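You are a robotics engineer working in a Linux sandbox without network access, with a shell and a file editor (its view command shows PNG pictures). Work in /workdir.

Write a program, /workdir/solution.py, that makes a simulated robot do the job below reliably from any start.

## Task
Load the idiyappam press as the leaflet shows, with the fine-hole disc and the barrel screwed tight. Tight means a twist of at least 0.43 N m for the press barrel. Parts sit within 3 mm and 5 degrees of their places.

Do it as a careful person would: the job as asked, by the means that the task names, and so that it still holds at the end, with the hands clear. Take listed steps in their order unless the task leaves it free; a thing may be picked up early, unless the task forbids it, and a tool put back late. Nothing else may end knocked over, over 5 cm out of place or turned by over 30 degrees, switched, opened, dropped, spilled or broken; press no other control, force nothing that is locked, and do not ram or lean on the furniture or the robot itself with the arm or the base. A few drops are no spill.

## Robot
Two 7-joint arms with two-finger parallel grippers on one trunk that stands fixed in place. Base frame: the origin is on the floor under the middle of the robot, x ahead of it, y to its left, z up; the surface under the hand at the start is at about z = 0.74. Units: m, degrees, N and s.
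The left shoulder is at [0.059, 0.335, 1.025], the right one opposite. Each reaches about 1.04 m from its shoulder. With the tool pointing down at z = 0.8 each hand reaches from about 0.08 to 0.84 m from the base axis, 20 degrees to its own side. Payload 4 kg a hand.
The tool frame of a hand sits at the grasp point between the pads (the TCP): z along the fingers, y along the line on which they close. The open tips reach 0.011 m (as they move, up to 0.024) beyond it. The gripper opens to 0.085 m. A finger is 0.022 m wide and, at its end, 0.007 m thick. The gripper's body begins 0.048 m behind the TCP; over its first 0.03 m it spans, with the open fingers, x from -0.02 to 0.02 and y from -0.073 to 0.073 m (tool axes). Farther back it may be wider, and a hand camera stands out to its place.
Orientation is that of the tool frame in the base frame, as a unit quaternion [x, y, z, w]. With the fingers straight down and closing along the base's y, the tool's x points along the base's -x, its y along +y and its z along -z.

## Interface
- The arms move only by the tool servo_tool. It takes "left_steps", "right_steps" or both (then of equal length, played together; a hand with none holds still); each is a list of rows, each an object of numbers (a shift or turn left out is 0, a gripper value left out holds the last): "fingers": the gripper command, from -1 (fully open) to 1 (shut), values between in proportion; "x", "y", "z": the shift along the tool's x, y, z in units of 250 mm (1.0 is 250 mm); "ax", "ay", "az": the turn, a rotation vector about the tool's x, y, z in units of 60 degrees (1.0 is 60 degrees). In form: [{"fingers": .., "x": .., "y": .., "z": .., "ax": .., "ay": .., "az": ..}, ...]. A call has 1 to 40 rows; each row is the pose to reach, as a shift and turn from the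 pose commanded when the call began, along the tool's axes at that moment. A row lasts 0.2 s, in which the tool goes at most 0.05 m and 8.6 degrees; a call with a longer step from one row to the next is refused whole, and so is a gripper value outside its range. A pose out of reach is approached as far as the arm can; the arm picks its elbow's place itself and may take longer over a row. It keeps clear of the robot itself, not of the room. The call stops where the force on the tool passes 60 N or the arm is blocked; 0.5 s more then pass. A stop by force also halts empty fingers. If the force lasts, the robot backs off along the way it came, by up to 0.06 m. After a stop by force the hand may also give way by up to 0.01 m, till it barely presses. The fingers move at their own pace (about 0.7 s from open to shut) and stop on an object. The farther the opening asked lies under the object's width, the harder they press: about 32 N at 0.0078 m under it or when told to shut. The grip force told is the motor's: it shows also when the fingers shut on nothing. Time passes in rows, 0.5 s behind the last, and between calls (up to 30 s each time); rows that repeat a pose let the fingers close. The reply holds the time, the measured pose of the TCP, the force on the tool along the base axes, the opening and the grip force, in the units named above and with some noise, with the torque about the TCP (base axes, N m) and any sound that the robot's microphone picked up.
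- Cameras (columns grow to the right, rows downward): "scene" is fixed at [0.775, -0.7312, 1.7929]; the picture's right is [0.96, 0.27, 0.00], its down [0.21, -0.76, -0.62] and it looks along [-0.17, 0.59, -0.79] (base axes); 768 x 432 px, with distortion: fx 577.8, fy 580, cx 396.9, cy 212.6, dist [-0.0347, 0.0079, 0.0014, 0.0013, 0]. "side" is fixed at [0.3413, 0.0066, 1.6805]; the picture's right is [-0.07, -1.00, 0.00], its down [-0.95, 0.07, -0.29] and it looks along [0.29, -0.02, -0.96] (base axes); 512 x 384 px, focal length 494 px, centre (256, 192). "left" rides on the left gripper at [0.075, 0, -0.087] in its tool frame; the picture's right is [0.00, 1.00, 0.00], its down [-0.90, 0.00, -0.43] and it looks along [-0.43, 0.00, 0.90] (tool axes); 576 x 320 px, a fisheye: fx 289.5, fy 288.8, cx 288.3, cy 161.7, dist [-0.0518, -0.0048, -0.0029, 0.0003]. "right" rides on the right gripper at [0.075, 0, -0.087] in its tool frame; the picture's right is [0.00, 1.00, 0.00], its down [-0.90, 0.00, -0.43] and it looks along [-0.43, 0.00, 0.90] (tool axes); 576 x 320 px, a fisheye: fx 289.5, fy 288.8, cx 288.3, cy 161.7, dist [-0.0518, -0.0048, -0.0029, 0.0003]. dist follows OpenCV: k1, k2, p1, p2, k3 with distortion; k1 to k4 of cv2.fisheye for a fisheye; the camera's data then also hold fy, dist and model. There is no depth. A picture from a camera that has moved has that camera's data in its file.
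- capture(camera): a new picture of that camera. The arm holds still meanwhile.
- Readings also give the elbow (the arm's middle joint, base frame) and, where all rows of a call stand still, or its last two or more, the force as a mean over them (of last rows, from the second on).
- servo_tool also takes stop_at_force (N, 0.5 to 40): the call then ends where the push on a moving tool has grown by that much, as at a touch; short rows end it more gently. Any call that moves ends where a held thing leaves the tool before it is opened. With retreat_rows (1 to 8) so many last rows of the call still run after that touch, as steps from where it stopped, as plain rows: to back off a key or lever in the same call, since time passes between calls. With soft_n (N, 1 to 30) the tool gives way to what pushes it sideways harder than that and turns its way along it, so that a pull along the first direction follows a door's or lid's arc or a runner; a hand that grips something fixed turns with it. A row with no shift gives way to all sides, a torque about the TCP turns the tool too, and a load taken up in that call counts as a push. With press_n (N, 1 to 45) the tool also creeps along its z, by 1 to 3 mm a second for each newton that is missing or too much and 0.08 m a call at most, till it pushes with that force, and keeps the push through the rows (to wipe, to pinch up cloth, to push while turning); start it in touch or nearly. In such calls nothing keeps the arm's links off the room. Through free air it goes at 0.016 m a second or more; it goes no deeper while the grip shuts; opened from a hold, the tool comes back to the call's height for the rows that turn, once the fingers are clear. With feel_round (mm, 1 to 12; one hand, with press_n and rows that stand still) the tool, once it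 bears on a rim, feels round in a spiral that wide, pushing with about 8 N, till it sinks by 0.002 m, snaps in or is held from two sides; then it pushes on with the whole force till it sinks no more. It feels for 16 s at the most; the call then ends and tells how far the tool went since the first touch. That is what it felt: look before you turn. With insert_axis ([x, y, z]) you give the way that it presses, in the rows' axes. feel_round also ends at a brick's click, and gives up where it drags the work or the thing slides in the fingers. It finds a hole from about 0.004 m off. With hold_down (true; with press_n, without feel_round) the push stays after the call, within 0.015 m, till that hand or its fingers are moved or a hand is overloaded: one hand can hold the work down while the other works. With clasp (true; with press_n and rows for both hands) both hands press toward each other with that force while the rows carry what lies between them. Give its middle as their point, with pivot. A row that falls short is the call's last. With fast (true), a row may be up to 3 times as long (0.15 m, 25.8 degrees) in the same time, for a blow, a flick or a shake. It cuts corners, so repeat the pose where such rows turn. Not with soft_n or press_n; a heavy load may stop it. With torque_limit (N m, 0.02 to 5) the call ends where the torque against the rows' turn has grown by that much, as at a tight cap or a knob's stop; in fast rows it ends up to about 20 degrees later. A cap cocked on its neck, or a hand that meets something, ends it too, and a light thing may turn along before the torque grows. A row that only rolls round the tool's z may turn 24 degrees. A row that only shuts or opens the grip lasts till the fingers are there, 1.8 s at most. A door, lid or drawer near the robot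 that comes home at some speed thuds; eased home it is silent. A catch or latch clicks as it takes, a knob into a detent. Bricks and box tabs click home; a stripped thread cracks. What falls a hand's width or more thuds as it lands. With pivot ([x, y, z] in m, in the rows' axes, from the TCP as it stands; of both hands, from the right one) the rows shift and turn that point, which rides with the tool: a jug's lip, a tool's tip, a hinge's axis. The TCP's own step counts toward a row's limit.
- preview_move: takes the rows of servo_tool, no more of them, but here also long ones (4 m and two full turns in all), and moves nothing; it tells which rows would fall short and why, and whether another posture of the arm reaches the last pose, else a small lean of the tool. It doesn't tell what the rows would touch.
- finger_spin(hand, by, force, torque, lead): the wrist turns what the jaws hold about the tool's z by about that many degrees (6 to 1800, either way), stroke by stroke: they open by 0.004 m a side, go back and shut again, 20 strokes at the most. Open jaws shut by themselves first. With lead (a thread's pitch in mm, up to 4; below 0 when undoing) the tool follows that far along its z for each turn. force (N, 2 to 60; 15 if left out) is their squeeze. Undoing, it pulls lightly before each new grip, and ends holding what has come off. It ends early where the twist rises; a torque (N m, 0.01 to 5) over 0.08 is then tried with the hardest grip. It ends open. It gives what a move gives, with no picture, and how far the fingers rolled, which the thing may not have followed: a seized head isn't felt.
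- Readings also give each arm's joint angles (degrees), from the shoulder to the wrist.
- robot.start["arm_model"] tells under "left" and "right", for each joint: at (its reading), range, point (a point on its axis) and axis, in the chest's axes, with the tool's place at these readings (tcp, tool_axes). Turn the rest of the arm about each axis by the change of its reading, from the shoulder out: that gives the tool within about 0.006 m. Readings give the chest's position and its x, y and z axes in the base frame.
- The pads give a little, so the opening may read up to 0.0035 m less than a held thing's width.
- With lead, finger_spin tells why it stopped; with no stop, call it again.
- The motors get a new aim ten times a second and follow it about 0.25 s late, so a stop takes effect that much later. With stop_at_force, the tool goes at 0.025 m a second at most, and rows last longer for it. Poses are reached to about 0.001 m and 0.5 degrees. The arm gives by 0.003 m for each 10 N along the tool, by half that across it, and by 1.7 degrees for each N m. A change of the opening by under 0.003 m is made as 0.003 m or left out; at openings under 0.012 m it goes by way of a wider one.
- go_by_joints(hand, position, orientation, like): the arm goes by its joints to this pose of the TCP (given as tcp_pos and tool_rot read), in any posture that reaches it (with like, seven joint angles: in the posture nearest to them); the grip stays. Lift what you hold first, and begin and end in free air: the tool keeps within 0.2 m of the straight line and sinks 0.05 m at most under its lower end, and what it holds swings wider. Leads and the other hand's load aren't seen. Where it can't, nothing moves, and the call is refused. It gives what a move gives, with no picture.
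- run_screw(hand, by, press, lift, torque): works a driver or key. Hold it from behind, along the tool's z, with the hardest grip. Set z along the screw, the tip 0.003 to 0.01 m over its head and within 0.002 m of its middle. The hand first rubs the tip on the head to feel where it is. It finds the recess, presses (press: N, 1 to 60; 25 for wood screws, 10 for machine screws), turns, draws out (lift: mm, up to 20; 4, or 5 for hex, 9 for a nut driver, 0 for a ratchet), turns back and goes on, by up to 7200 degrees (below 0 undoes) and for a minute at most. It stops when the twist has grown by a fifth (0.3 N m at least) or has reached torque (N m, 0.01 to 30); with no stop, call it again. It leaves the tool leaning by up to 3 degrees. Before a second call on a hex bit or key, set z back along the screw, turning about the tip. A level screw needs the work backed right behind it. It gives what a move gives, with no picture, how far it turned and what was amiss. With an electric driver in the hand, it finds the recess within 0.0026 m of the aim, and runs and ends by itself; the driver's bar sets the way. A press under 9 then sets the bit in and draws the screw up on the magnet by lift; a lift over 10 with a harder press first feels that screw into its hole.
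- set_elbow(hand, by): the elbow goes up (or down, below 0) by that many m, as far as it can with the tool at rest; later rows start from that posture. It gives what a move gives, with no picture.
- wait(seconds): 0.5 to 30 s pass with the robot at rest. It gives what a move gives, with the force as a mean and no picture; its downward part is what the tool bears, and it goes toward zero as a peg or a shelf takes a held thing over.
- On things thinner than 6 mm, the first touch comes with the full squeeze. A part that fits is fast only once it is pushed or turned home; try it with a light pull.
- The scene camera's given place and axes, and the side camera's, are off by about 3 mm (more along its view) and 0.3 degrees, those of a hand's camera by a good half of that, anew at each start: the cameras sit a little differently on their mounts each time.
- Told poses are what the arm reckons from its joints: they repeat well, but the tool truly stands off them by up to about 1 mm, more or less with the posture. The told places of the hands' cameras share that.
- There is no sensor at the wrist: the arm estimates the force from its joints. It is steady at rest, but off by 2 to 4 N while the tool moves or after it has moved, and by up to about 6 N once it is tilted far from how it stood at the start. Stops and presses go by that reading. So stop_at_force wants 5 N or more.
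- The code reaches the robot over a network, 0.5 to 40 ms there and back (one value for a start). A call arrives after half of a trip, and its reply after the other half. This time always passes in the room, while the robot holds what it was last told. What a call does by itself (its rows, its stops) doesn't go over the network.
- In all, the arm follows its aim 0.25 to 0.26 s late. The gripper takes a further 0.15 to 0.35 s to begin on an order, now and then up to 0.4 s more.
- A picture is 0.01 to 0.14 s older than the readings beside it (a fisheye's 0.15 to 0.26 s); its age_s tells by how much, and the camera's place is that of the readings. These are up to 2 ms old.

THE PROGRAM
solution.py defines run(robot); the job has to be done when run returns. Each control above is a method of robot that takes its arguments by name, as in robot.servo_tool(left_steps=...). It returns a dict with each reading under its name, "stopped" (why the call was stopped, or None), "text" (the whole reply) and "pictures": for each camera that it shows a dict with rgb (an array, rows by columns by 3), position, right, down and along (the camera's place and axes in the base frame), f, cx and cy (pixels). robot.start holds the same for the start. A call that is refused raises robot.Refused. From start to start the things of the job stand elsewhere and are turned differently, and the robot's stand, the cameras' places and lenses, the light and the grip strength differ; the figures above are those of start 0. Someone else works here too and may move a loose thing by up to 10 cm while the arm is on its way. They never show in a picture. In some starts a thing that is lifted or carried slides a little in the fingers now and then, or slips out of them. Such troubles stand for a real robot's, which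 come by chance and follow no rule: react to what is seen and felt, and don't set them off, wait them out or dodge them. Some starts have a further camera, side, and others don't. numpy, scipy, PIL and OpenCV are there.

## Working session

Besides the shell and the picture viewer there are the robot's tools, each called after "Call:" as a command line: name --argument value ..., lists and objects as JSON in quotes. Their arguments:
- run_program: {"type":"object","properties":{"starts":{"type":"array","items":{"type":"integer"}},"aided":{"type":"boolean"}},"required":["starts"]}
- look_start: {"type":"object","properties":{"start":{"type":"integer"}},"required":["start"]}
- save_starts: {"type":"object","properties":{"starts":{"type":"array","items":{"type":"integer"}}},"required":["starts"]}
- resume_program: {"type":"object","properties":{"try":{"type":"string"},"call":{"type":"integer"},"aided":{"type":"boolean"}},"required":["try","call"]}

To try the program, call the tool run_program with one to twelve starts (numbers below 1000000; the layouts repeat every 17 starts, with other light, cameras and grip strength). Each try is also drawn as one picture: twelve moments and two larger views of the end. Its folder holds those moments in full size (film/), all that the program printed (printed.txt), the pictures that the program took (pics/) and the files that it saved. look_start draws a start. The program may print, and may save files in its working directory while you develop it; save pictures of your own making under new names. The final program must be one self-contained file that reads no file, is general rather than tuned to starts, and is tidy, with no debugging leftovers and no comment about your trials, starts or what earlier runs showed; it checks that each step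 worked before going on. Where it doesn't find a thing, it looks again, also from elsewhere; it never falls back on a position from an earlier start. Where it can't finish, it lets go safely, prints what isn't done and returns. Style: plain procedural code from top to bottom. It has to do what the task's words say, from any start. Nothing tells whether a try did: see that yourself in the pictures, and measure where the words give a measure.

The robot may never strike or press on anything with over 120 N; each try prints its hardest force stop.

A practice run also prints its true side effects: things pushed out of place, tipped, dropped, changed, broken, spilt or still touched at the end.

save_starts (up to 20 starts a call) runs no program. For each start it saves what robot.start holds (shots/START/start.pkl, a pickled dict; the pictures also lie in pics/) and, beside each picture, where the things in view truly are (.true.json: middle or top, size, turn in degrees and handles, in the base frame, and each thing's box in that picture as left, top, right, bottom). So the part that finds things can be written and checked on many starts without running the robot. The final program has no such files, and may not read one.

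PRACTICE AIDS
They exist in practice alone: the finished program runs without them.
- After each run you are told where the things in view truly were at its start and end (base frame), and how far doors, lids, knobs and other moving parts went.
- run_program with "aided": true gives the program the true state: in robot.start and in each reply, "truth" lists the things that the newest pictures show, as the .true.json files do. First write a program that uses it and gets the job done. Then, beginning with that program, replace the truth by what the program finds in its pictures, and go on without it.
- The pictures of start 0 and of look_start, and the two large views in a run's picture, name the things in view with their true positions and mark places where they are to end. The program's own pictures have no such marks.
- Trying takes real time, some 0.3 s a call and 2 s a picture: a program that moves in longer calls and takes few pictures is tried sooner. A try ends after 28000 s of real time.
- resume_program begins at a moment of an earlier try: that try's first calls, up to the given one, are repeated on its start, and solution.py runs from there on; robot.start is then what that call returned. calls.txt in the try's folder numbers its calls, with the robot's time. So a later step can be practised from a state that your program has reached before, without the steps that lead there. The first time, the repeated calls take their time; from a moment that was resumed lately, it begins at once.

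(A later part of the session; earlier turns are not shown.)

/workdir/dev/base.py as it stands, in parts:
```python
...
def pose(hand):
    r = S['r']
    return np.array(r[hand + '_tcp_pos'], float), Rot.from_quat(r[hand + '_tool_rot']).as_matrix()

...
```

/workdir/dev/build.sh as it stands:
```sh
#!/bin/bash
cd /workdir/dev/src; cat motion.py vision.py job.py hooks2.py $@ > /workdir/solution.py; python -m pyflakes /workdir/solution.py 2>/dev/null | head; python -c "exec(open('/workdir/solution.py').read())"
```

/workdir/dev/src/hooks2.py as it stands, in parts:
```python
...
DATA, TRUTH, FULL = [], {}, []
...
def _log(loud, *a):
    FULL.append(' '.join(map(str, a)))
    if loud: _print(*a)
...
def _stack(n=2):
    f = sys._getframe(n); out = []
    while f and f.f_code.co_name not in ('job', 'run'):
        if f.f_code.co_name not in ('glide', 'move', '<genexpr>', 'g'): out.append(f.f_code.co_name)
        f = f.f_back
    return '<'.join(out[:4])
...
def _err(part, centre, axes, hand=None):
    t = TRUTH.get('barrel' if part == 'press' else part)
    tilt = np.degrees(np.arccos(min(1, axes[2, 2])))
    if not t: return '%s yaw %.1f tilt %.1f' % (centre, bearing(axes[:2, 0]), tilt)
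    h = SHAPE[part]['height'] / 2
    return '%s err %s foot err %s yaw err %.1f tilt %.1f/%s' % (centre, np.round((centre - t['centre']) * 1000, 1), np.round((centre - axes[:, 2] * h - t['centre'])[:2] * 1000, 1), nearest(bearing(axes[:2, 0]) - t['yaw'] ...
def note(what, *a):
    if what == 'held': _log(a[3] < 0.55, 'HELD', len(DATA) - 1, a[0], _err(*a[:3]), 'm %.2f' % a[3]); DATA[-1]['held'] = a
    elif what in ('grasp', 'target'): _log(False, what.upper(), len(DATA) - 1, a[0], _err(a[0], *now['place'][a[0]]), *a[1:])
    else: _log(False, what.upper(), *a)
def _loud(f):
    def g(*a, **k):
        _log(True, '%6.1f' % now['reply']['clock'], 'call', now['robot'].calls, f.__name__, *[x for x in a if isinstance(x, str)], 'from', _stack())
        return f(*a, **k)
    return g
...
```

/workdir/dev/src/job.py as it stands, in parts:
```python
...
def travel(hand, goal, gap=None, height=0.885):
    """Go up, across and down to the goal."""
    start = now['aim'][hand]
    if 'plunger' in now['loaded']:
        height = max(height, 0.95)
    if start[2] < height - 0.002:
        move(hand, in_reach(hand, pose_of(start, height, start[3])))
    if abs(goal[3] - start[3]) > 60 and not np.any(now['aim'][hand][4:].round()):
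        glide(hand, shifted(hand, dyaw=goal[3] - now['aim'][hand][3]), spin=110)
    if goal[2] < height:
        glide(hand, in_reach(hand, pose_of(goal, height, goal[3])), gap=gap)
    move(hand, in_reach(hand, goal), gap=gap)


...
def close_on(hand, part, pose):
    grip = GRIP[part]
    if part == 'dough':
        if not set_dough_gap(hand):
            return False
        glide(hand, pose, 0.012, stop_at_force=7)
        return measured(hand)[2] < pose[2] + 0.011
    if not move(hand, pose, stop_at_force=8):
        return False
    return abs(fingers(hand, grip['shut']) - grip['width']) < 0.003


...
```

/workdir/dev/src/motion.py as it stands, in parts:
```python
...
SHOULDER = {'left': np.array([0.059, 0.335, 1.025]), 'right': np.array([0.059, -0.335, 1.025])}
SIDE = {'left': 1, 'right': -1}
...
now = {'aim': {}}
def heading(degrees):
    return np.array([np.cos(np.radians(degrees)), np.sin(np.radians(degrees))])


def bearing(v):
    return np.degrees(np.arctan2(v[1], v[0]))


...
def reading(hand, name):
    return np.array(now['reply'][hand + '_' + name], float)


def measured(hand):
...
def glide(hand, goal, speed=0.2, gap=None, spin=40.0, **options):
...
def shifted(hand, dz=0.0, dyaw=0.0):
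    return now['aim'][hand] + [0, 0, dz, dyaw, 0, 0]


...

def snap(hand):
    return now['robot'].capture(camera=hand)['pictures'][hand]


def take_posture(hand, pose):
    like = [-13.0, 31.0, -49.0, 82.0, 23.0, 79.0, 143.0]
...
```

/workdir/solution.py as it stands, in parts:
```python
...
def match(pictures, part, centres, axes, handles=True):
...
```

Call:
resume_program --try "033_start0" --call 247 --aided true

```text
start 0: the program ran to its end; ended at 373 s after 4 calls; force stops 0; side effects: none; picture: runs/034_start0/film.png
truly, at the start (base frame, m): press ring middle [0.661, 0.002, 0.751], turned -84.0 degrees; fine-hole disc middle [0.603, 0.219, 0.757], turned -95.0 degrees; dough roll middle [0.621, -0.192, 0.77], turned -91.0 degrees; press plunger middle [0.72, -0.233, 0.795], turned -91.0 degrees; press barrel middle [0.707, 0.21, 0.791], turned -95.0 degrees; star disc middle [0.609, 0.289, 0.757], turned -95.0 degrees; slot disc middle [0.597, 0.149, 0.757], turned -95.0 degrees; blue tray middle [0.657, 0.214, 0.748], turned -95.0 degrees; green tray middle [0.675, -0.232, 0.745], turned -91.0 degrees
truly, at the end (base frame, m): press ring middle [0.463, -0.003, 0.751], turned -47.0 degrees; fine-hole disc middle [0.464, -0.002, 0.745], turned -98.0 degrees; dough roll middle [0.621, -0.192, 0.77], turned -91.0 degrees; press plunger middle [0.72, -0.233, 0.795], turned -91.0 degrees; press barrel middle [0.463, -0.003, 0.794], turned -64.0 degrees; green tray middle [0.675, -0.232, 0.745], turned -91.0 degrees; slot disc middle [0.597, 0.149, 0.757], turned -95.0 degrees; star disc middle [0.609, 0.289, 0.757], turned -95.0 degrees; blue tray middle [0.658, 0.214, 0.748], turned -95.0 degrees
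start 363.8 [0.4631, -0.0025, 0.9199] [0.1499, -0.0211, 1.2399] [77.4, 58.4, 84.7, 83.1, -57.9, 89.1, -75.1] [0.3328, -0.6481, 1.0558] [-48.2, 86.5, -62.4, 123.3, 13.1, 2.6, 91.3] None
{'left': ['at', 'range', 'point', 'axis', 'slides', 'tcp', 'tool_axes'], 'right': ['at', 'range', 'point', 'axis', 'slides', 'tcp', 'tool_axes']}
spun 367.6 [0.4631, -0.0029, 0.9194] [0.3891, 0.298, 1.2861] [7.2, 52.5, -67.3, 80.1, 48.1, 78.6, 75.1] [0.3339, -0.648, 1.056] [-48.1, 86.5, -62.4, 123.2, 13.1, 2.6, 91.3] None
up 369.8 [0.4631, -0.0028, 0.9203] [0.2909, 0.2249, 1.361] [25.7, 37.3, -23.6, 80.8, 15.4, 65.0, 98.6] [0.3339, -0.648, 1.056] [-48.1, 86.5, -62.4, 123.2, 13.1, 2.6, 91.3] None
.2, -0.9, 0.9]
right_moment: [0.0, 0.24, -0.4]
right_finger_gap: 0.0852
right_grip_force: 0.1
right_joint angles: [-48.1, 86.5, -62.4, 123.2, 13.1, 2.6, 91.3]
right_elbow: [0.3339, -0.648, 1.056]
chest position: [0.0002, 0.0001, 1.0248]
chest axes: [[1.0, 0.0, 0.0], [0.0, 1.0, 0.0], [0.0, 0.0, 1.0]]
parked 372.3 [0.4196, 0.3205, 0.9795] [0.1452, 0.365, 1.4352] [-18.7, 13.0, -24.1, 106.1, 5.8, 62.1, 142.4] [0.3339, -0.648, 1.056] [-48.1, 86.6, -62.4, 123.2, 13.1, 2.6, 91.3] None
up 373.1 [0.4198, 0.32, 0.9793] [0.1459, 0.3647, 1.435] [-18.5, 13.1, -24.1, 106.1, 5.9, 62.2, 142.3] [0.3339, -0.648, 1.056] [-48.1, 86.5, -62.4, 123.2, 13.1, 2.6, 91.3] None
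END 373 s, 4 calls, 0 pictures
```

```bash
cd /workdir; ls shots | tr '\n' ' '; python - <<'E'
import cv2, numpy as np, glob
ims=[]
for i in range(17):
    f=glob.glob(f'shots/{i}/pics/*scene.png')
    if f:
        im=cv2.resize(cv2.imread(f[0]),(384,216)); cv2.putText(im,str(i),(5,20),0,0.7,(0,255,255),2); ims.append(im)
while len(ims)%4: ims.append(ims[0]*0)
cv2.imwrite('v/scenes.png',np.vstack([np.hstack(ims[i:i+4]) for i in range(0,len(ims),4)]))
E
```

```text
0 1 10 11 12 13 14 15 16 2 3 4 5 6 7 8 9 
```

View /workdir/v/scenes.png

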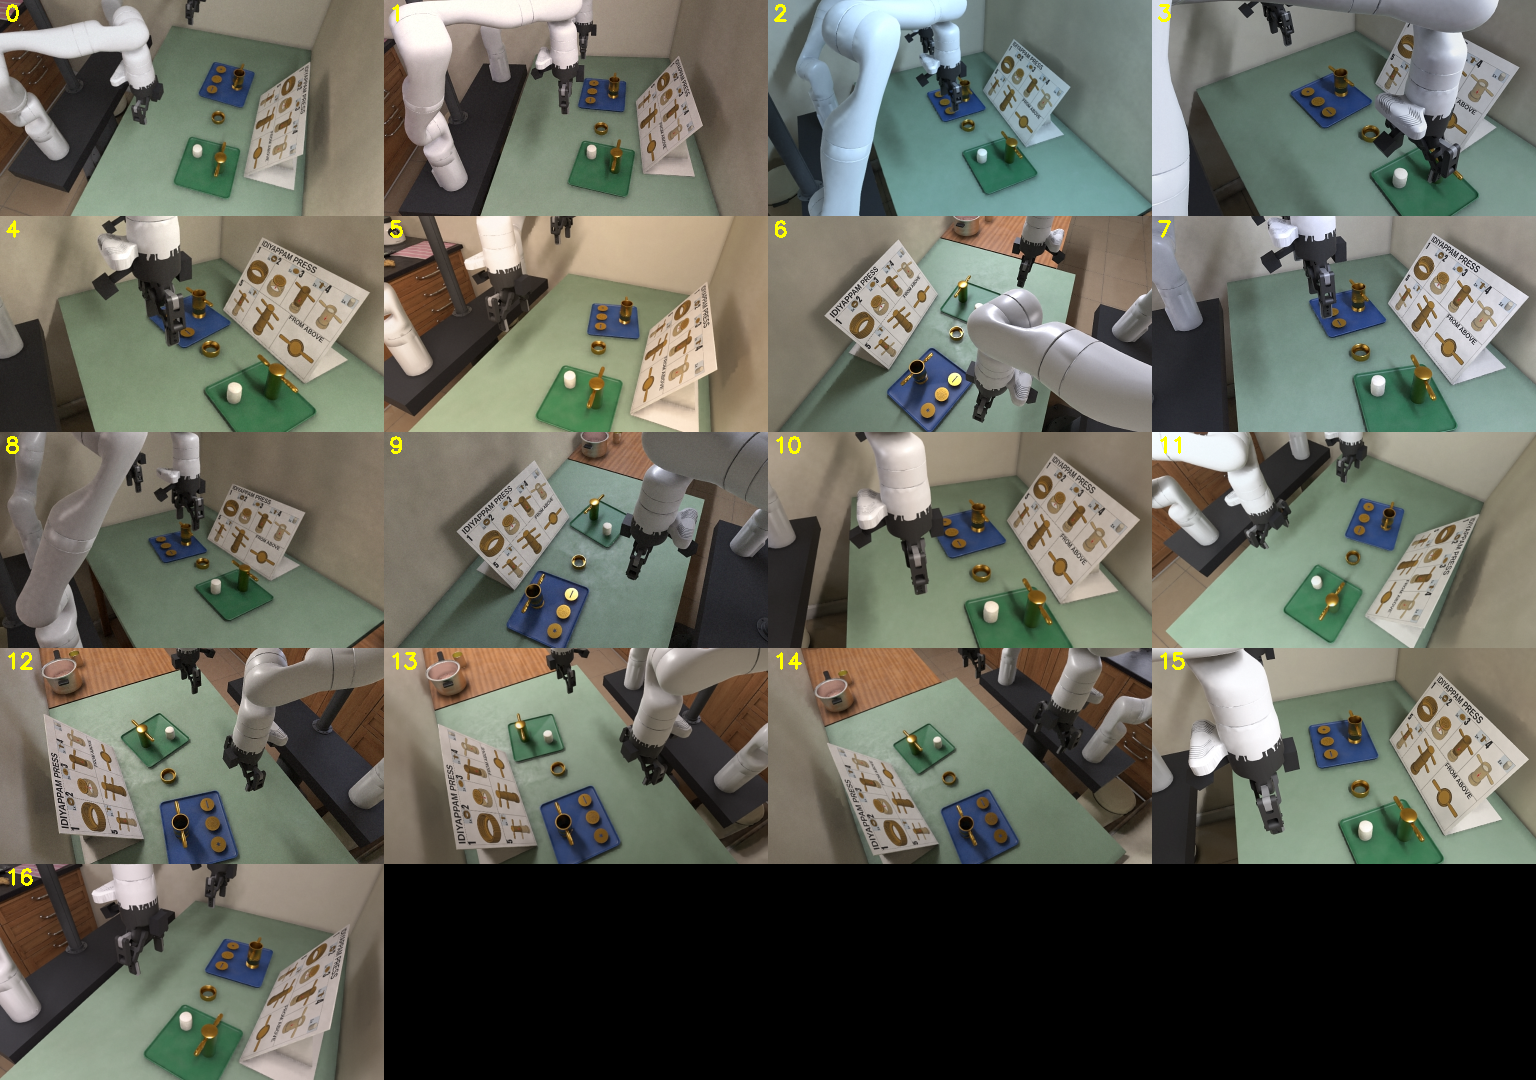

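```bash
cd /workdir; grep -n -B3 -A28 "def .*dough" dev/src/aided2.py | head -150; ls runs/032_start12
```

```text
121-    move(hand, pose_of(m, 0.9, m[3]))
122-    look(hand, 'stroke', 'barrel', 'ring')
123-
124:def do_dough(hand):
125-    pick(hand, 'dough')
126-    carry(hand, 'dough', now['aim'][hand], 0.82)
127-    carry(hand, 'dough', SPOT + [0.09, -0.09], 0.82)
128-    carry(hand, 'dough', SPOT + [0.09, -0.09], 0.917)
129-    carry(hand, 'dough', SPOT + [0.0, 0.0], 0.917)
130-    over(hand, 'dough', 'barrel', 0.912)
131-    glide(hand, pose_of(now['aim'][hand], 0.873, now['aim'][hand][3]), 0.025, stop_at_force=5)
132-    look(hand, 'down dough', 'barrel', 'dough')
133-    fingers(hand, 0.05)
134-    move(hand, shifted(hand, 0.04)); look(hand, 'placed dough', 'barrel', 'dough')
135-    move(hand, pose_of(T('barrel')[:2] + 0.075 * heading(-30), 0.90, -30)); look(hand, 'inside', 'barrel', 'dough')
136-    _log(False, 'RESULT dough', T('dough') - T('barrel'), TRUTH['dough']['tilt'])
137-
138-def do_plunger(hand):
139-    pick(hand, 'plunger')
140-    carry(hand, 'plunger', now['aim'][hand], 0.848)
141-    yaw = nearest(TRUTH['barrel']['yaw'], -90, 180)
142-    carry(hand, 'plunger', SPOT + [0.11, -0.07], 0.848)
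143-    carry(hand, 'plunger', SPOT + [0.11, -0.07], 0.95, yaw)
144-    carry(hand, 'plunger', SPOT, 0.95)
145-    over(hand, 'plunger', 'barrel', 0.942)
146-    glide(hand, pose_of(now['aim'][hand], 0.880, now['aim'][hand][3]), 0.025, stop_at_force=5)
147-    look(hand, 'down plunger', 'barrel', 'plunger', 'dough')
148-    fingers(hand, 0.06)
149-    move(hand, shifted(hand, 0.06)); look(hand, 'placed plunger', 'plunger')
150-    _log(False, 'RESULT plunger', T('plunger') - T('barrel'), TRUTH['plunger']['tilt'], TRUTH['plunger']['yaw'], TRUTH['barrel']['yaw'])
151-
152-def job():
calls.txt
data.pkl
film
film.png
full.txt
pics
printed.txt
solution.py
```

```bash
cd /workdir; for r in 029_start21 030_start4 031_start13 031_start4 032_start12 032_start2; do echo == $r; grep -n -i "stop" runs/$r/full.txt | grep "'stop_at_force': 7" | cut -c1-215 | head -8; done; sed -n '/def experiment/,$p' runs/032_start12/solution.py | head -80
```

```text
== 029_start21
== 030_start4
== 031_start13
== 031_start4
== 032_start12
== 032_start2
```

```bash
cd /workdir; for r in 029_start21 030_start4 031_start13 031_start4 032_start12 032_start2; do echo == $r; grep -n -i "stop_at" runs/$r/full.txt | grep -i -E "dough|pick|slide" | cut -c1-215 | head -8; done; tail -n 70 runs/031_start4/solution.py
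```

```text
== 029_start21
== 030_start4
== 031_start13
== 031_start4
== 032_start12
== 032_start2

FULL = []
_print = print
def _log(loud, *a):
    FULL.append(' '.join(map(str, a)))
    if loud: _print(*a)
def print(*a): _log(True, *a)

def _truth(r):
    out = {}
    for t in r.get('truth') or []:
        out[NAMES.get(t['name'], t['name'])] = t
    TRUTH.update(out)
    return out

def play(hand, poses, gap=None, **options):
    ok = _play(hand, poses, gap, **options)
    r = now['reply']
    _truth(r)
    snd = [l for l in r['text'].split('\n') if not l.startswith(('clock', 'left_', 'right_', 'chest', 'left joints', 'right joints', 'stopped'))]
    m = measured(hand)
    _log(bool(snd) or bool(r['stopped'] and 'as was asked' not in r['stopped']), '  %6.1f' % r['clock'], hand[0].upper(), 'aim', poses[-1][:3], np.round(poses[-1][3:], 1), 'err', np.round((m - poses[-1])[:3] * 1000, 1), np.round((m - poses[-1])[3:], 1),
          'gap', r[hand + '_finger_gap'], r[hand + '_grip_force'], 'F', r[hand + '_contact_force'], 'Mz', r[hand + '_moment'][2], 'j7', r[hand + '_joint angles'][6], options or '', ('STOP ' + r['stopped'][:110]) if r['stopped'] else '', snd or '')
    return ok

def snap(hand, tag=''):
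    import sys
    r = now['robot'].capture(camera=hand)
    pic = r['pictures'][hand]
    tr = _truth(r)
    d = {k: v for k, v in pic.items() if k != 'rgb'}
    d['png'] = cv2.imencode('.png', np.ascontiguousarray(pic['rgb'][:, :, ::-1]))[1]
    f = sys._getframe(1)
    d.update(truth=tr, all_truth=dict(TRUTH), hand=hand, tag=tag or now.get('tag', ''), where=f.f_code.co_name + '/' + f.f_back.f_code.co_name, pose=measured(hand), gap=float(reading(hand, 'finger_gap')), clock=now['reply']['clock'])
    DATA.append(d)
    pic['index'] = len(DATA) - 1
    return pic

def _dump():
    open('full.txt', 'w').write('\n'.join(FULL) + '\n')
    pickle.dump(DATA, open('data.pkl', 'wb'))
def T(part): return np.array(TRUTH[part]['centre'])
def run(robot):
    now['robot'] = robot; now['reply'] = robot.start; _truth(robot.start)
    hand = 'right'
    take_posture('right', pose_of((0.55, -0.17), 1.0, 0)); now['aim']['left'] = pose_of((0, 0), 0, 0)
    fingers(hand, 0); strength = float(reading(hand, 'grip_force')); fingers(hand, 0.07)
    snap(hand)
    for k in range(3):
        move(hand, pose_of(T('dough'), 0.835, -30)); snap(hand)
    def c(g): return 1 - 2 * g / 0.085
    def rd(): return '%.1f:%.1f' % (reading(hand, 'finger_gap') * 1000, reading(hand, 'grip_force'))
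    out = []; bad = 0
    move(hand, pose_of(T('dough'), 0.799, -30)); base = now['aim'][hand].copy()
    for rep in range(44):
        p = base.copy(); p[:2] += heading(60) * 0.0015 * ((rep // 2) % 2)
        play(hand, [now['aim'][hand]], 0.046)
        play(hand, [p], 0.0425)
        play(hand, [p], 0.0388)
        g0 = reading(hand, 'finger_gap'); s = '%.1f' % (g0 * 1000)
        t0 = now['reply']['clock']
        now['reply'] = robot.servo_tool(right_steps=[{'fingers': c(0.0340)}])
        dt = now['reply']['clock'] - t0
        s += '>%s%s' % ('!%.1f/' % dt if not 0.85 < dt < 1.45 else '', rd())
        out.append(s)
        if reading(hand, 'grip_force') < 0.6: bad += 1
        if bad > 4: break
    play(hand, [now['aim'][hand]], 0.048)
    FULL.append('g strength %.0f ' % (strength) + ' '.join(out))
    _dump()
```

```bash
cd /workdir; tail -n 45 runs/032_start12/solution.py; for r in 032_start12 032_start2 032_start13; do cat runs/$r/full.txt | cut -c1-900 | tail -n 8; done
```

```text
    tr = _truth(r)
    d = {k: v for k, v in pic.items() if k != 'rgb'}
    d['png'] = cv2.imencode('.png', np.ascontiguousarray(pic['rgb'][:, :, ::-1]))[1]
    f = sys._getframe(1)
    d.update(truth=tr, all_truth=dict(TRUTH), hand=hand, tag=tag or now.get('tag', ''), where=f.f_code.co_name + '/' + f.f_back.f_code.co_name, pose=measured(hand), gap=float(reading(hand, 'finger_gap')), clock=now['reply']['clock'])
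    DATA.append(d)
    pic['index'] = len(DATA) - 1
    return pic

def _dump():
    open('full.txt', 'w').write('\n'.join(FULL) + '\n')
    pickle.dump(DATA, open('data.pkl', 'wb'))
def T(part): return np.array(TRUTH[part]['centre'])
def run(robot):
    now['robot'] = robot; now['reply'] = robot.start; _truth(robot.start)
    hand = 'right'
    take_posture('right', pose_of((0.55, -0.17), 1.0, 0)); now['aim']['left'] = pose_of((0, 0), 0, 0)
    fingers(hand, 0); strength = float(reading(hand, 'grip_force')); fingers(hand, 0.07)
    snap(hand)
    for k in range(3):
        move(hand, pose_of(T('dough'), 0.835, -30)); snap(hand)
    def c(g): return 1 - 2 * g / 0.085
    def rd(): return '%.1f:%.1f' % (reading(hand, 'finger_gap') * 1000, reading(hand, 'grip_force'))
    out = [[], [], []]; bad = 0
    move(hand, pose_of(T('dough'), 0.799, -30)); p = now['aim'][hand].copy(); sign = 1
    for rep in range(54):
        cond = rep % 3
        play(hand, [p], 0.048)
        if cond == 2: p = p.copy(); p[:2] += sign * heading(60) * 0.0015; sign = -sign
        play(hand, [p], 0.0390)
        g0 = reading(hand, 'finger_gap'); s = '%.1f' % (g0 * 1000)
        if cond == 1: rest(0.7)
        else: play(hand, [p], 0.0378)
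        if abs(reading(hand, 'finger_gap') - g0) > 0.001: s += '*'
        t0 = now['reply']['clock']
        now['reply'] = robot.servo_tool(right_steps=[{'fingers': c(0.0342)}])
        dt = now['reply']['clock'] - t0
        s += '>%s%s' % ('!%.1f/' % dt if not 0.85 < dt < 1.45 or reading(hand, 'grip_force') > 3.5 else '', rd())
        out[cond].append(s)
        if reading(hand, 'grip_force') < 0.3: bad += 1
        if bad > 6: break
    play(hand, [now['aim'][hand]], 0.048)
    out = ['\n[e cond %d: %d of %d: %s' % (k, sum('!' in s for s in o), len(o), ' '.join(s for s in o if '!' in s or '*' in s)) for k, o in enumerate(out)]
    FULL.append('g strength %.0f ' % (strength) + ' '.join(out))
    _dump()
   237.7 R aim [ 0.5827 -0.2437  0.799 ] [-30.   0.   0.] err [0.5 0.  0.3] [-0.  -0.2 -0.3] gap 0.0481 0.2 F [1.1, 1.4, 0.8] Mz 0.13 j7 116.7   
   238.9 R aim [ 0.582 -0.245  0.799] [-30.   0.   0.] err [0.4 0.1 0.2] [-0.  -0.2 -0.3] gap 0.0388 0.1 F [1.2, 1.8, 0.3] Mz 0.12 j7 116.7   
   239.6 R aim [ 0.582 -0.245  0.799] [-30.   0.   0.] err [0.4 0.2 0.2] [-0.  -0.2 -0.3] gap 0.0388 0.0 F [1.2, 1.9, 0.4] Mz 0.14 j7 116.7   
   241.6 R aim [ 0.582 -0.245  0.799] [-30.   0.   0.] err [0.4 0.2 0.2] [-0.  -0.2 -0.3] gap 0.0477 0.1 F [1.1, 1.7, 0.3] Mz 0.16 j7 116.7   
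g strength 16 
[e cond 0: 8 of 18: 38.8>!0.9/34.8:4.6 38.8>!0.9/34.4:5.6 38.8>!1.8/34.8:2.0 38.8>!0.9/34.0:5.4 39.5>!1.8/34.4:0.1 38.8>!0.9/34.4:6.2 38.8>!0.9/34.4:6.4 38.8>!2.0/35.2:0.8 
[e cond 1: 6 of 18: 38.8>!0.9/34.8:6.5 38.8>!1.9/35.5:1.6 39.5>!2.2/35.2:0.9 39.5>!1.7/34.8:1.3 38.8>!0.9/34.0:5.5 39.5>!1.9/34.8:1.3 
[e cond 2: 5 of 18: 38.8>!1.3/34.8:6.7 39.5>!1.8/34.8:1.4 38.8>!0.9/34.0:5.8 38.8>!1.1/33.3:13.3 38.8>!1.8/41.6:1.7
   238.6 R aim [ 0.5598 -0.1407  0.799 ] [-30.   0.   0.] err [-0.2 -0.3 -0.5] [ 0.2 -0.1 -0.1] gap 0.048 0.1 F [2.6, -1.5, -0.8] Mz 0.21 j7 106.4   
   239.8 R aim [ 0.559 -0.142  0.799] [-30.   0.   0.] err [ 0.   0.1 -0.2] [ 0.2 -0.1 -0.1] gap 0.0391 0.1 F [1.5, -1.0, -0.3] Mz -0.02 j7 106.4   
   240.5 R aim [ 0.559 -0.142  0.799] [-30.   0.   0.] err [ 0.   0.1 -0.3] [ 0.2 -0.3 -0.1] gap 0.0391 0.1 F [1.5, -1.0, -0.2] Mz -0.02 j7 106.4   
   242.6 R aim [ 0.559 -0.142  0.799] [-30.   0.   0.] err [-0.1  0.1 -0.2] [ 0.2 -0.3 -0.1] gap 0.0484 0.0 F [1.7, -0.6, -0.4] Mz 0.03 j7 106.4   
g strength 26 
[e cond 0: 1 of 18: 38.9>!1.3/28.8:13.4 
[e cond 1: 0 of 18:  
[e cond 2: 0 of 18: 
   240.5 R aim [ 0.6078 -0.1857  0.799 ] [-30.   0.   0.] err [-0.8  0.3 -1.6] [-0.   0.1  0.1] gap 0.048 0.1 F [0.4, -1.6, -0.7] Mz 0.05 j7 113.5   
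   241.7 R aim [ 0.607 -0.187  0.799] [-30.   0.   0.] err [-0.6  0.9 -1.5] [-0.   0.1  0.1] gap 0.0386 0.1 F [0.2, -1.5, -0.3] Mz 0.08 j7 113.5   
   242.4 R aim [ 0.607 -0.187  0.799] [-30.   0.   0.] err [-0.7  0.9 -1.7] [-0.   0.1  0.1] gap 0.0386 0.0 F [0.2, -1.4, -0.5] Mz 0.08 j7 113.5   
   244.5 R aim [ 0.607 -0.187  0.799] [-30.   0.   0.] err [-0.7  1.  -1.6] [-0.   0.1  0.1] gap 0.0484 0.1 F [0.1, -1.5, -0.3] Mz 0.08 j7 113.5   
g strength 20 
[e cond 0: 5 of 18: 39.8>!1.8/34.7:1.9 39.8>!1.8/34.7:0.6 39.8>!1.9/34.3:0.4 39.4>!1.9/34.3:0.8 38.2>!0.9/32.0:15.9 
[e cond 1: 4 of 18: 39.8>!0.9/33.9:5.5 39.8>!2.2/34.3:0.1 39.8>!0.9/32.8:15.6 39.8>!1.7/34.7:0.5 
[e cond 2: 5 of 18: 39.8>!1.7/34.7:0.0 38.6>!2.0/34.3:0.1 39.4>!1.2/31.2:15.1 38.6>!1.0/33.5:11.1 39.8>!1.9/33.9:0.3
```

```bash
cd /workdir; grep -l "stop_at_force': 7" runs/*/full.txt; for f in $(grep -l "stop_at_force': 7" runs/0[012]*/full.txt | tail -n 4); do echo == $f; grep "stop_at_force': 7" $f | cut -c1-200 | head -14; done
```

```text
runs/033_start0/full.txt
runs/033_start7/full.txt
```

```bash
cd /workdir; for n in 023_start0 024_start0 025_start0 026_start0 027_start4 028_start0 029_start4 030_start4; do echo "== $n"; sed -n '/^def run(robot)/,$p' runs/$n/solution.py | tail -n 24 | grep -E "glide|stop_at" | cut -c1-200; done
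```

```text
== 023_start0
== 024_start0
            glide(hand, pose_of(xy, z, -30), 0.015)
== 025_start0
== 026_start0
== 027_start4
        ok = glide(hand, pose_of(xy, 0.797, -30), 0.012); s += ' %.1f/%s' % (now['reply']['clock'] - t0, rd())
        ok = glide(hand, pose_of(xy, 0.807, -30), 0.02); s += ' %s z%.0f]' % (rd(), T('dough')[2] * 1000)
        glide(hand, pose_of(xy, 0.798, -30), 0.03)
== 028_start0
        ok = glide(hand, pose_of(xy, 0.798, -30), 0.012); s += ' %.1f/%s F%.1f dz%.1f t%s' % (now['reply']['clock'] - t0, rd(), reading(hand, 'contact_force')[2] - f0, 1000 * (measured(hand)[2] - 0.79
        ok = glide(hand, pose_of(xy, 0.82, -30), 0.03); s += st()
        glide(hand, pose_of(xy + [-0.03, 0], 0.82, -30), 0.1); glide(hand, pose_of(xy, 0.82, -30), 0.1); s += st()
        glide(hand, pose_of(xy, 0.7705 + min(d, 0.045), -30), 0.03)
== 029_start4
== 030_start4
```

```bash
cd /workdir; sed -n '/^def run(robot)/,$p' runs/028_start0/solution.py | tail -n 32 | cut -c1-260; for r in 028_start0 028_start21 028_start6; do grep -v "aim" runs/$r/full.txt | cut -c1-1800 | tail -n 30; done
```

```text
    snap(hand)
    for k in range(3):
        move(hand, pose_of(T('dough'), 0.835, -30)); snap(hand)
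    def c(g): return 1 - 2 * g / 0.085
    def rd(): return '%.1f:%.1f' % (reading(hand, 'finger_gap') * 1000, reading(hand, 'grip_force'))
    out = []; bad = 0
    for rep, e in enumerate((0, 1, -1, 1.5, -1.5, 2, -2, 0)):
        target = (0.0346, 0.0352)[rep == 7]
        snap(hand)
        xy = T('dough')[:2] + e / 1000 * heading(60)
        move(hand, pose_of(xy, 0.824, -30), 0.1)
        for k in range(4):
            play(hand, [now['aim'][hand]], target + 0.008 + 0.001 * k)
            play(hand, [now['aim'][hand]], target)
            g0 = reading(hand, 'finger_gap')
            if abs(g0 - target) < 0.00035: break
        play(hand, [now['aim'][hand]], g0 + 0.0009)
        s = '\n[e%.1f k%d %.1f %s' % (e, k, g0 * 1000, rd())
        t0 = now['reply']['clock']; f0 = reading(hand, 'contact_force')[2]
        ok = glide(hand, pose_of(xy, 0.798, -30), 0.012); s += ' %.1f/%s F%.1f dz%.1f t%s' % (now['reply']['clock'] - t0, rd(), reading(hand, 'contact_force')[2] - f0, 1000 * (measured(hand)[2] - 0.798), TRUTH['dough']['tilt'])
        def st(): return ' | %s d%.1f t%s' % (rd(), (measured(hand)[2] - T('dough')[2]) * 1000, TRUTH['dough']['tilt'])
        ok = glide(hand, pose_of(xy, 0.82, -30), 0.03); s += st()
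        glide(hand, pose_of(xy + [-0.03, 0], 0.82, -30), 0.1); glide(hand, pose_of(xy, 0.82, -30), 0.1); s += st()
        rest(6); s += st()
        if rep == 0: snap(hand, 'held dough')
        d = measured(hand)[2] - T('dough')[2]
        glide(hand, pose_of(xy, 0.7705 + min(d, 0.045), -30), 0.03)
        play(hand, [now['aim'][hand]], 0.046)
        move(hand, pose_of(xy, 0.824, -30), 0.1)
        out.append(s)
    FULL.append('g strength %.0f ' % (strength) + ' '.join(out))
    _dump()
g strength 26 
[e0.0 k0 34.8 34.8:0.1 2.9/35.6:1.9 F1.6 dz0.8 t0 | 34.8:0.1 d51.0 t0 | 34.8:0.2 d50.2 t0 | 34.8:0.1 d50.2 t0 
[e1.0 k0 34.8 34.8:0.1 2.9/35.6:1.3 F2.0 dz0.7 t0 | 35.2:0.7 d28.5 t0 | 35.2:1.1 d30.0 t0 | 35.2:1.1 d30.2 t0 
[e-1.0 k0 34.4 34.4:0.0 3.0/34.8:1.7 F2.3 dz0.9 t0 | 34.8:0.6 d28.6 t0 | 34.8:1.1 d28.9 t0 | 34.8:0.5 d29.2 t0 
[e1.5 k0 34.4 34.4:0.1 2.9/35.2:1.6 F0.7 dz0.4 t0 | 34.8:1.1 d28.1 t0 | 34.8:0.9 d28.4 t0 | 34.8:1.0 d28.8 t0 
[e-1.5 k0 34.8 34.8:0.1 3.0/35.6:1.2 F2.4 dz0.9 t0 | 35.2:0.8 d28.8 t0 | 34.8:0.1 d49.9 t0 | 34.8:0.0 d50.3 t0 
[e2.0 k0 34.8 34.8:0.0 2.9/35.2:0.1 F0.1 dz0.7 t0 | 35.2:0.9 d28.4 t0 | 34.8:0.0 d49.4 t0 | 34.8:0.0 d49.9 t0 
[e-2.0 k3 35.2 35.2:0.1 2.9/35.6:0.9 F2.6 dz0.5 t0 | 35.6:1.3 d28.8 t0 | 35.2:0.0 d50.3 t0 | 35.2:0.0 d50.6 t0 
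[e0.0 k0 35.2 35.2:0.1 3.0/35.6:0.6 F0.7 dz0.9 t0 | 35.2:0.1 d50.5 t0 | 35.2:0.1 d50.1 t0 | 35.2:0.0 d50.4 t0
g strength 34 
[e0.0 k0 34.8 34.8:0.1 2.9/35.2:1.6 F2.8 dz1.1 t0 | 34.8:0.0 d50.9 t0 | 34.8:0.1 d50.4 t0 | 34.8:0.2 d50.5 t0 
[e1.0 k0 34.8 34.8:0.0 2.9/35.2:1.6 F1.4 dz0.9 t0 | 34.8:0.1 d50.3 t0 | 34.8:0.0 d50.2 t0 | 34.8:0.1 d50.4 t0 
[e-1.0 k0 34.8 34.8:0.1 3.0/35.2:2.1 F1.8 dz0.7 t0 | 35.2:0.4 d28.1 t0 | 35.2:0.7 d29.0 t0 | 35.2:1.3 d29.2 t0 
[e1.5 k0 34.8 34.8:0.0 2.9/35.2:1.4 F3.1 dz0.5 t0 | 35.2:0.1 d50.3 t1 | 34.8:0.1 d50.1 t0 | 34.8:0.1 d50.4 t0 
[e-1.5 k3 35.2 35.2:0.1 2.9/35.5:1.8 F2.6 dz0.5 t0 | 35.2:1.2 d28.4 t0 | 35.2:0.0 d50.2 t0 | 35.2:0.0 d50.3 t0 
[e2.0 k3 35.2 35.2:0.0 2.9/35.2:1.3 F1.8 dz0.6 t0 | 35.2:0.0 d50.6 t0 | 35.2:0.1 d50.4 t0 | 35.2:0.1 d50.6 t0 
[e-2.0 k3 35.2 35.2:0.0 2.9/35.2:1.1 F3.5 dz0.8 t0 | 35.2:0.0 d50.5 t0 | 35.2:0.1 d50.2 t0 | 35.2:0.0 d50.4 t0 
[e0.0 k3 34.8 34.8:0.1 2.9/35.2:1.5 F1.9 dz0.4 t0 | 35.2:1.1 d28.2 t0 | 35.2:1.0 d28.9 t0 | 35.2:1.0 d29.0 t0
g strength 31 
[e0.0 k0 34.7 34.7:0.0 2.9/35.3:1.5 F2.7 dz-0.2 t0 | 35.3:1.3 d27.9 t0 | 35.3:1.3 d27.7 t0 | 35.3:1.1 d27.8 t0 
[e1.0 k3 35.3 35.3:0.1 3.0/35.6:2.0 F2.7 dz0.5 t0 | 35.3:1.6 d28.0 t0 | 35.3:0.6 d28.1 t0 | 35.3:1.0 d28.2 t0 
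[e-1.0 k0 34.3 34.3:0.0 2.9/34.7:2.4 F4.2 dz0.6 t0 | 34.7:1.2 d28.0 t0 | 34.7:1.4 d28.1 t0 | 34.7:0.6 d28.5 t0 
[e1.5 k0 34.3 34.3:0.1 2.9/35.3:1.7 F5.6 dz0.7 t0 | 34.7:1.1 d28.5 t0 | 34.7:1.3 d28.3 t0 | 34.7:1.1 d28.2 t0 
[e-1.5 k0 34.7 34.7:0.0 2.9/35.6:2.3 F4.4 dz0.1 t0 | 35.3:1.3 d27.4 t0 | 35.3:1.1 d28.3 t0 | 35.3:1.5 d28.4 t0 
[e2.0 k3 35.3 35.3:0.0 3.0/35.6:1.4 F2.8 dz-0.1 t0 | 35.6:0.8 d28.5 t0 | 35.3:0.1 d49.2 t0 | 35.3:0.2 d49.7 t0 
[e-2.0 k3 34.0 34.0:0.1 3.0/34.7:2.1 F4.0 dz0.2 t1 | 34.3:0.7 d27.7 t1 | 34.3:0.8 d28.0 t0 | 34.3:1.0 d28.3 t0 
[e0.0 k3 35.6 35.6:0.1 2.9/36.0:0.9 F2.8 dz0.5 t0 | 36.0:0.7 d29.0 t0 | 36.0:0.4 d33.3 t0 | 36.0:0.6 d33.6 t0
```

```bash
cd /workdir/dev/src; python - <<'E'
s=open('motion.py').read()
s=s.replace('''def snap(hand):
    return now['robot'].capture(camera=hand)['pictures'][hand]


''','''def tuck_elbow(hand):
    """Bring the elbow back up where turning the wrist has swung it out."""
    out = now['aim'][hand][:2] - SHOULDER[hand][:2]
    if (reading(hand, 'elbow') - SHOULDER[hand])[:2] @ heading(bearing(out) + 90 * SIDE[hand]) > 0.08:
        now['reply'] = now['robot'].set_elbow(hand=hand, by=0.3)


''')
open('motion.py','w').write(s)
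s=open('job.py').read()
s=s.replace('''    if abs(goal[3] - start[3]) > 60 and not np.any(now['aim'][hand][4:].round()):
        glide(hand, shifted(hand, dyaw=goal[3] - now['aim'][hand][3]), spin=110)
    if goal[2] < height:''','''    tuck_elbow(hand)
    for _ in range(3):
        turn = goal[3] - now['aim'][hand][3]
        if abs(turn) > 60 and not np.any(now['aim'][hand][4:].round()):
            glide(hand, shifted(hand, dyaw=np.clip(turn, -120, 120)), spin=110)
            tuck_elbow(hand)
    if goal[2] < height:''')
s=s.replace('''        glide(hand, pose, 0.012, stop_at_force=7)
        return measured(hand)[2] < pose[2] + 0.011''','''        glide(hand, pose, 0.012, stop_at_force=13)
        return measured(hand)[2] < pose[2] + 0.008''')
import re
s=re.sub(r"\n *note\(.*\)(?=\n)","",s)
open('job.py','w').write(s)

h=open('hooks2.py').read()
a=h.index('def note(what'); b=h.index('def _loud(f)')
h=h[:a]+'''_still_held, _recognise, _lower, _calibrate, _let_go = still_held, recognise, lower, calibrate, let_go_of_barrel
def still_held(hand, part):
    ok = _still_held(hand, part)
    if now['held']:
        c, a = now['place'][part]
        _log(not ok, 'HELD', len(DATA) - 1, part, ok, _err(part, c, a), 'm %.2f' % match(now['pictures'], part, c, a), 'off', np.round(now['held'][0] * 1000, 1))
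    else:
        _log(True, 'LOST', len(DATA) - 1, part, 'gap', reading(hand, 'finger_gap'), {k: TRUTH.get(part, {}).get(k) for k in ('centre', 'tilt')})
    return ok
def recognise(pictures, part, reach, *a, **k):
    ok = _recognise(pictures, part, reach, *a, **k)
    c, ax = now['place'][part]
    _log(False, 'SEEN' if ok else 'UNSEEN', len(DATA) - 1, part, reach, _err(part, c, ax), 'm %.2f' % match(pictures, part, c, ax), _stack())
    return ok
def lower(hand, part, *a, **k):
    z = _lower(hand, part, *a, **k); _log(False, 'LOWERED', part, round(z, 4)); return z
def calibrate(hand, *a):
    _calibrate(hand, *a); _log(False, 'CALIBRATE', hand, now['mount'][hand] * 1000, _err('ring', *now['place']['ring']))
_tighten = tighten
def tighten(*a):
    t = _tighten(*a); _log(True, 'TWIST', np.round(t, 2)); return t
'''+h[b:]
open('hooks2.py','w').write(h)
E
cd ..; ./build.sh; grep -n "note(" ../solution.py
```

```text
(no output)
```

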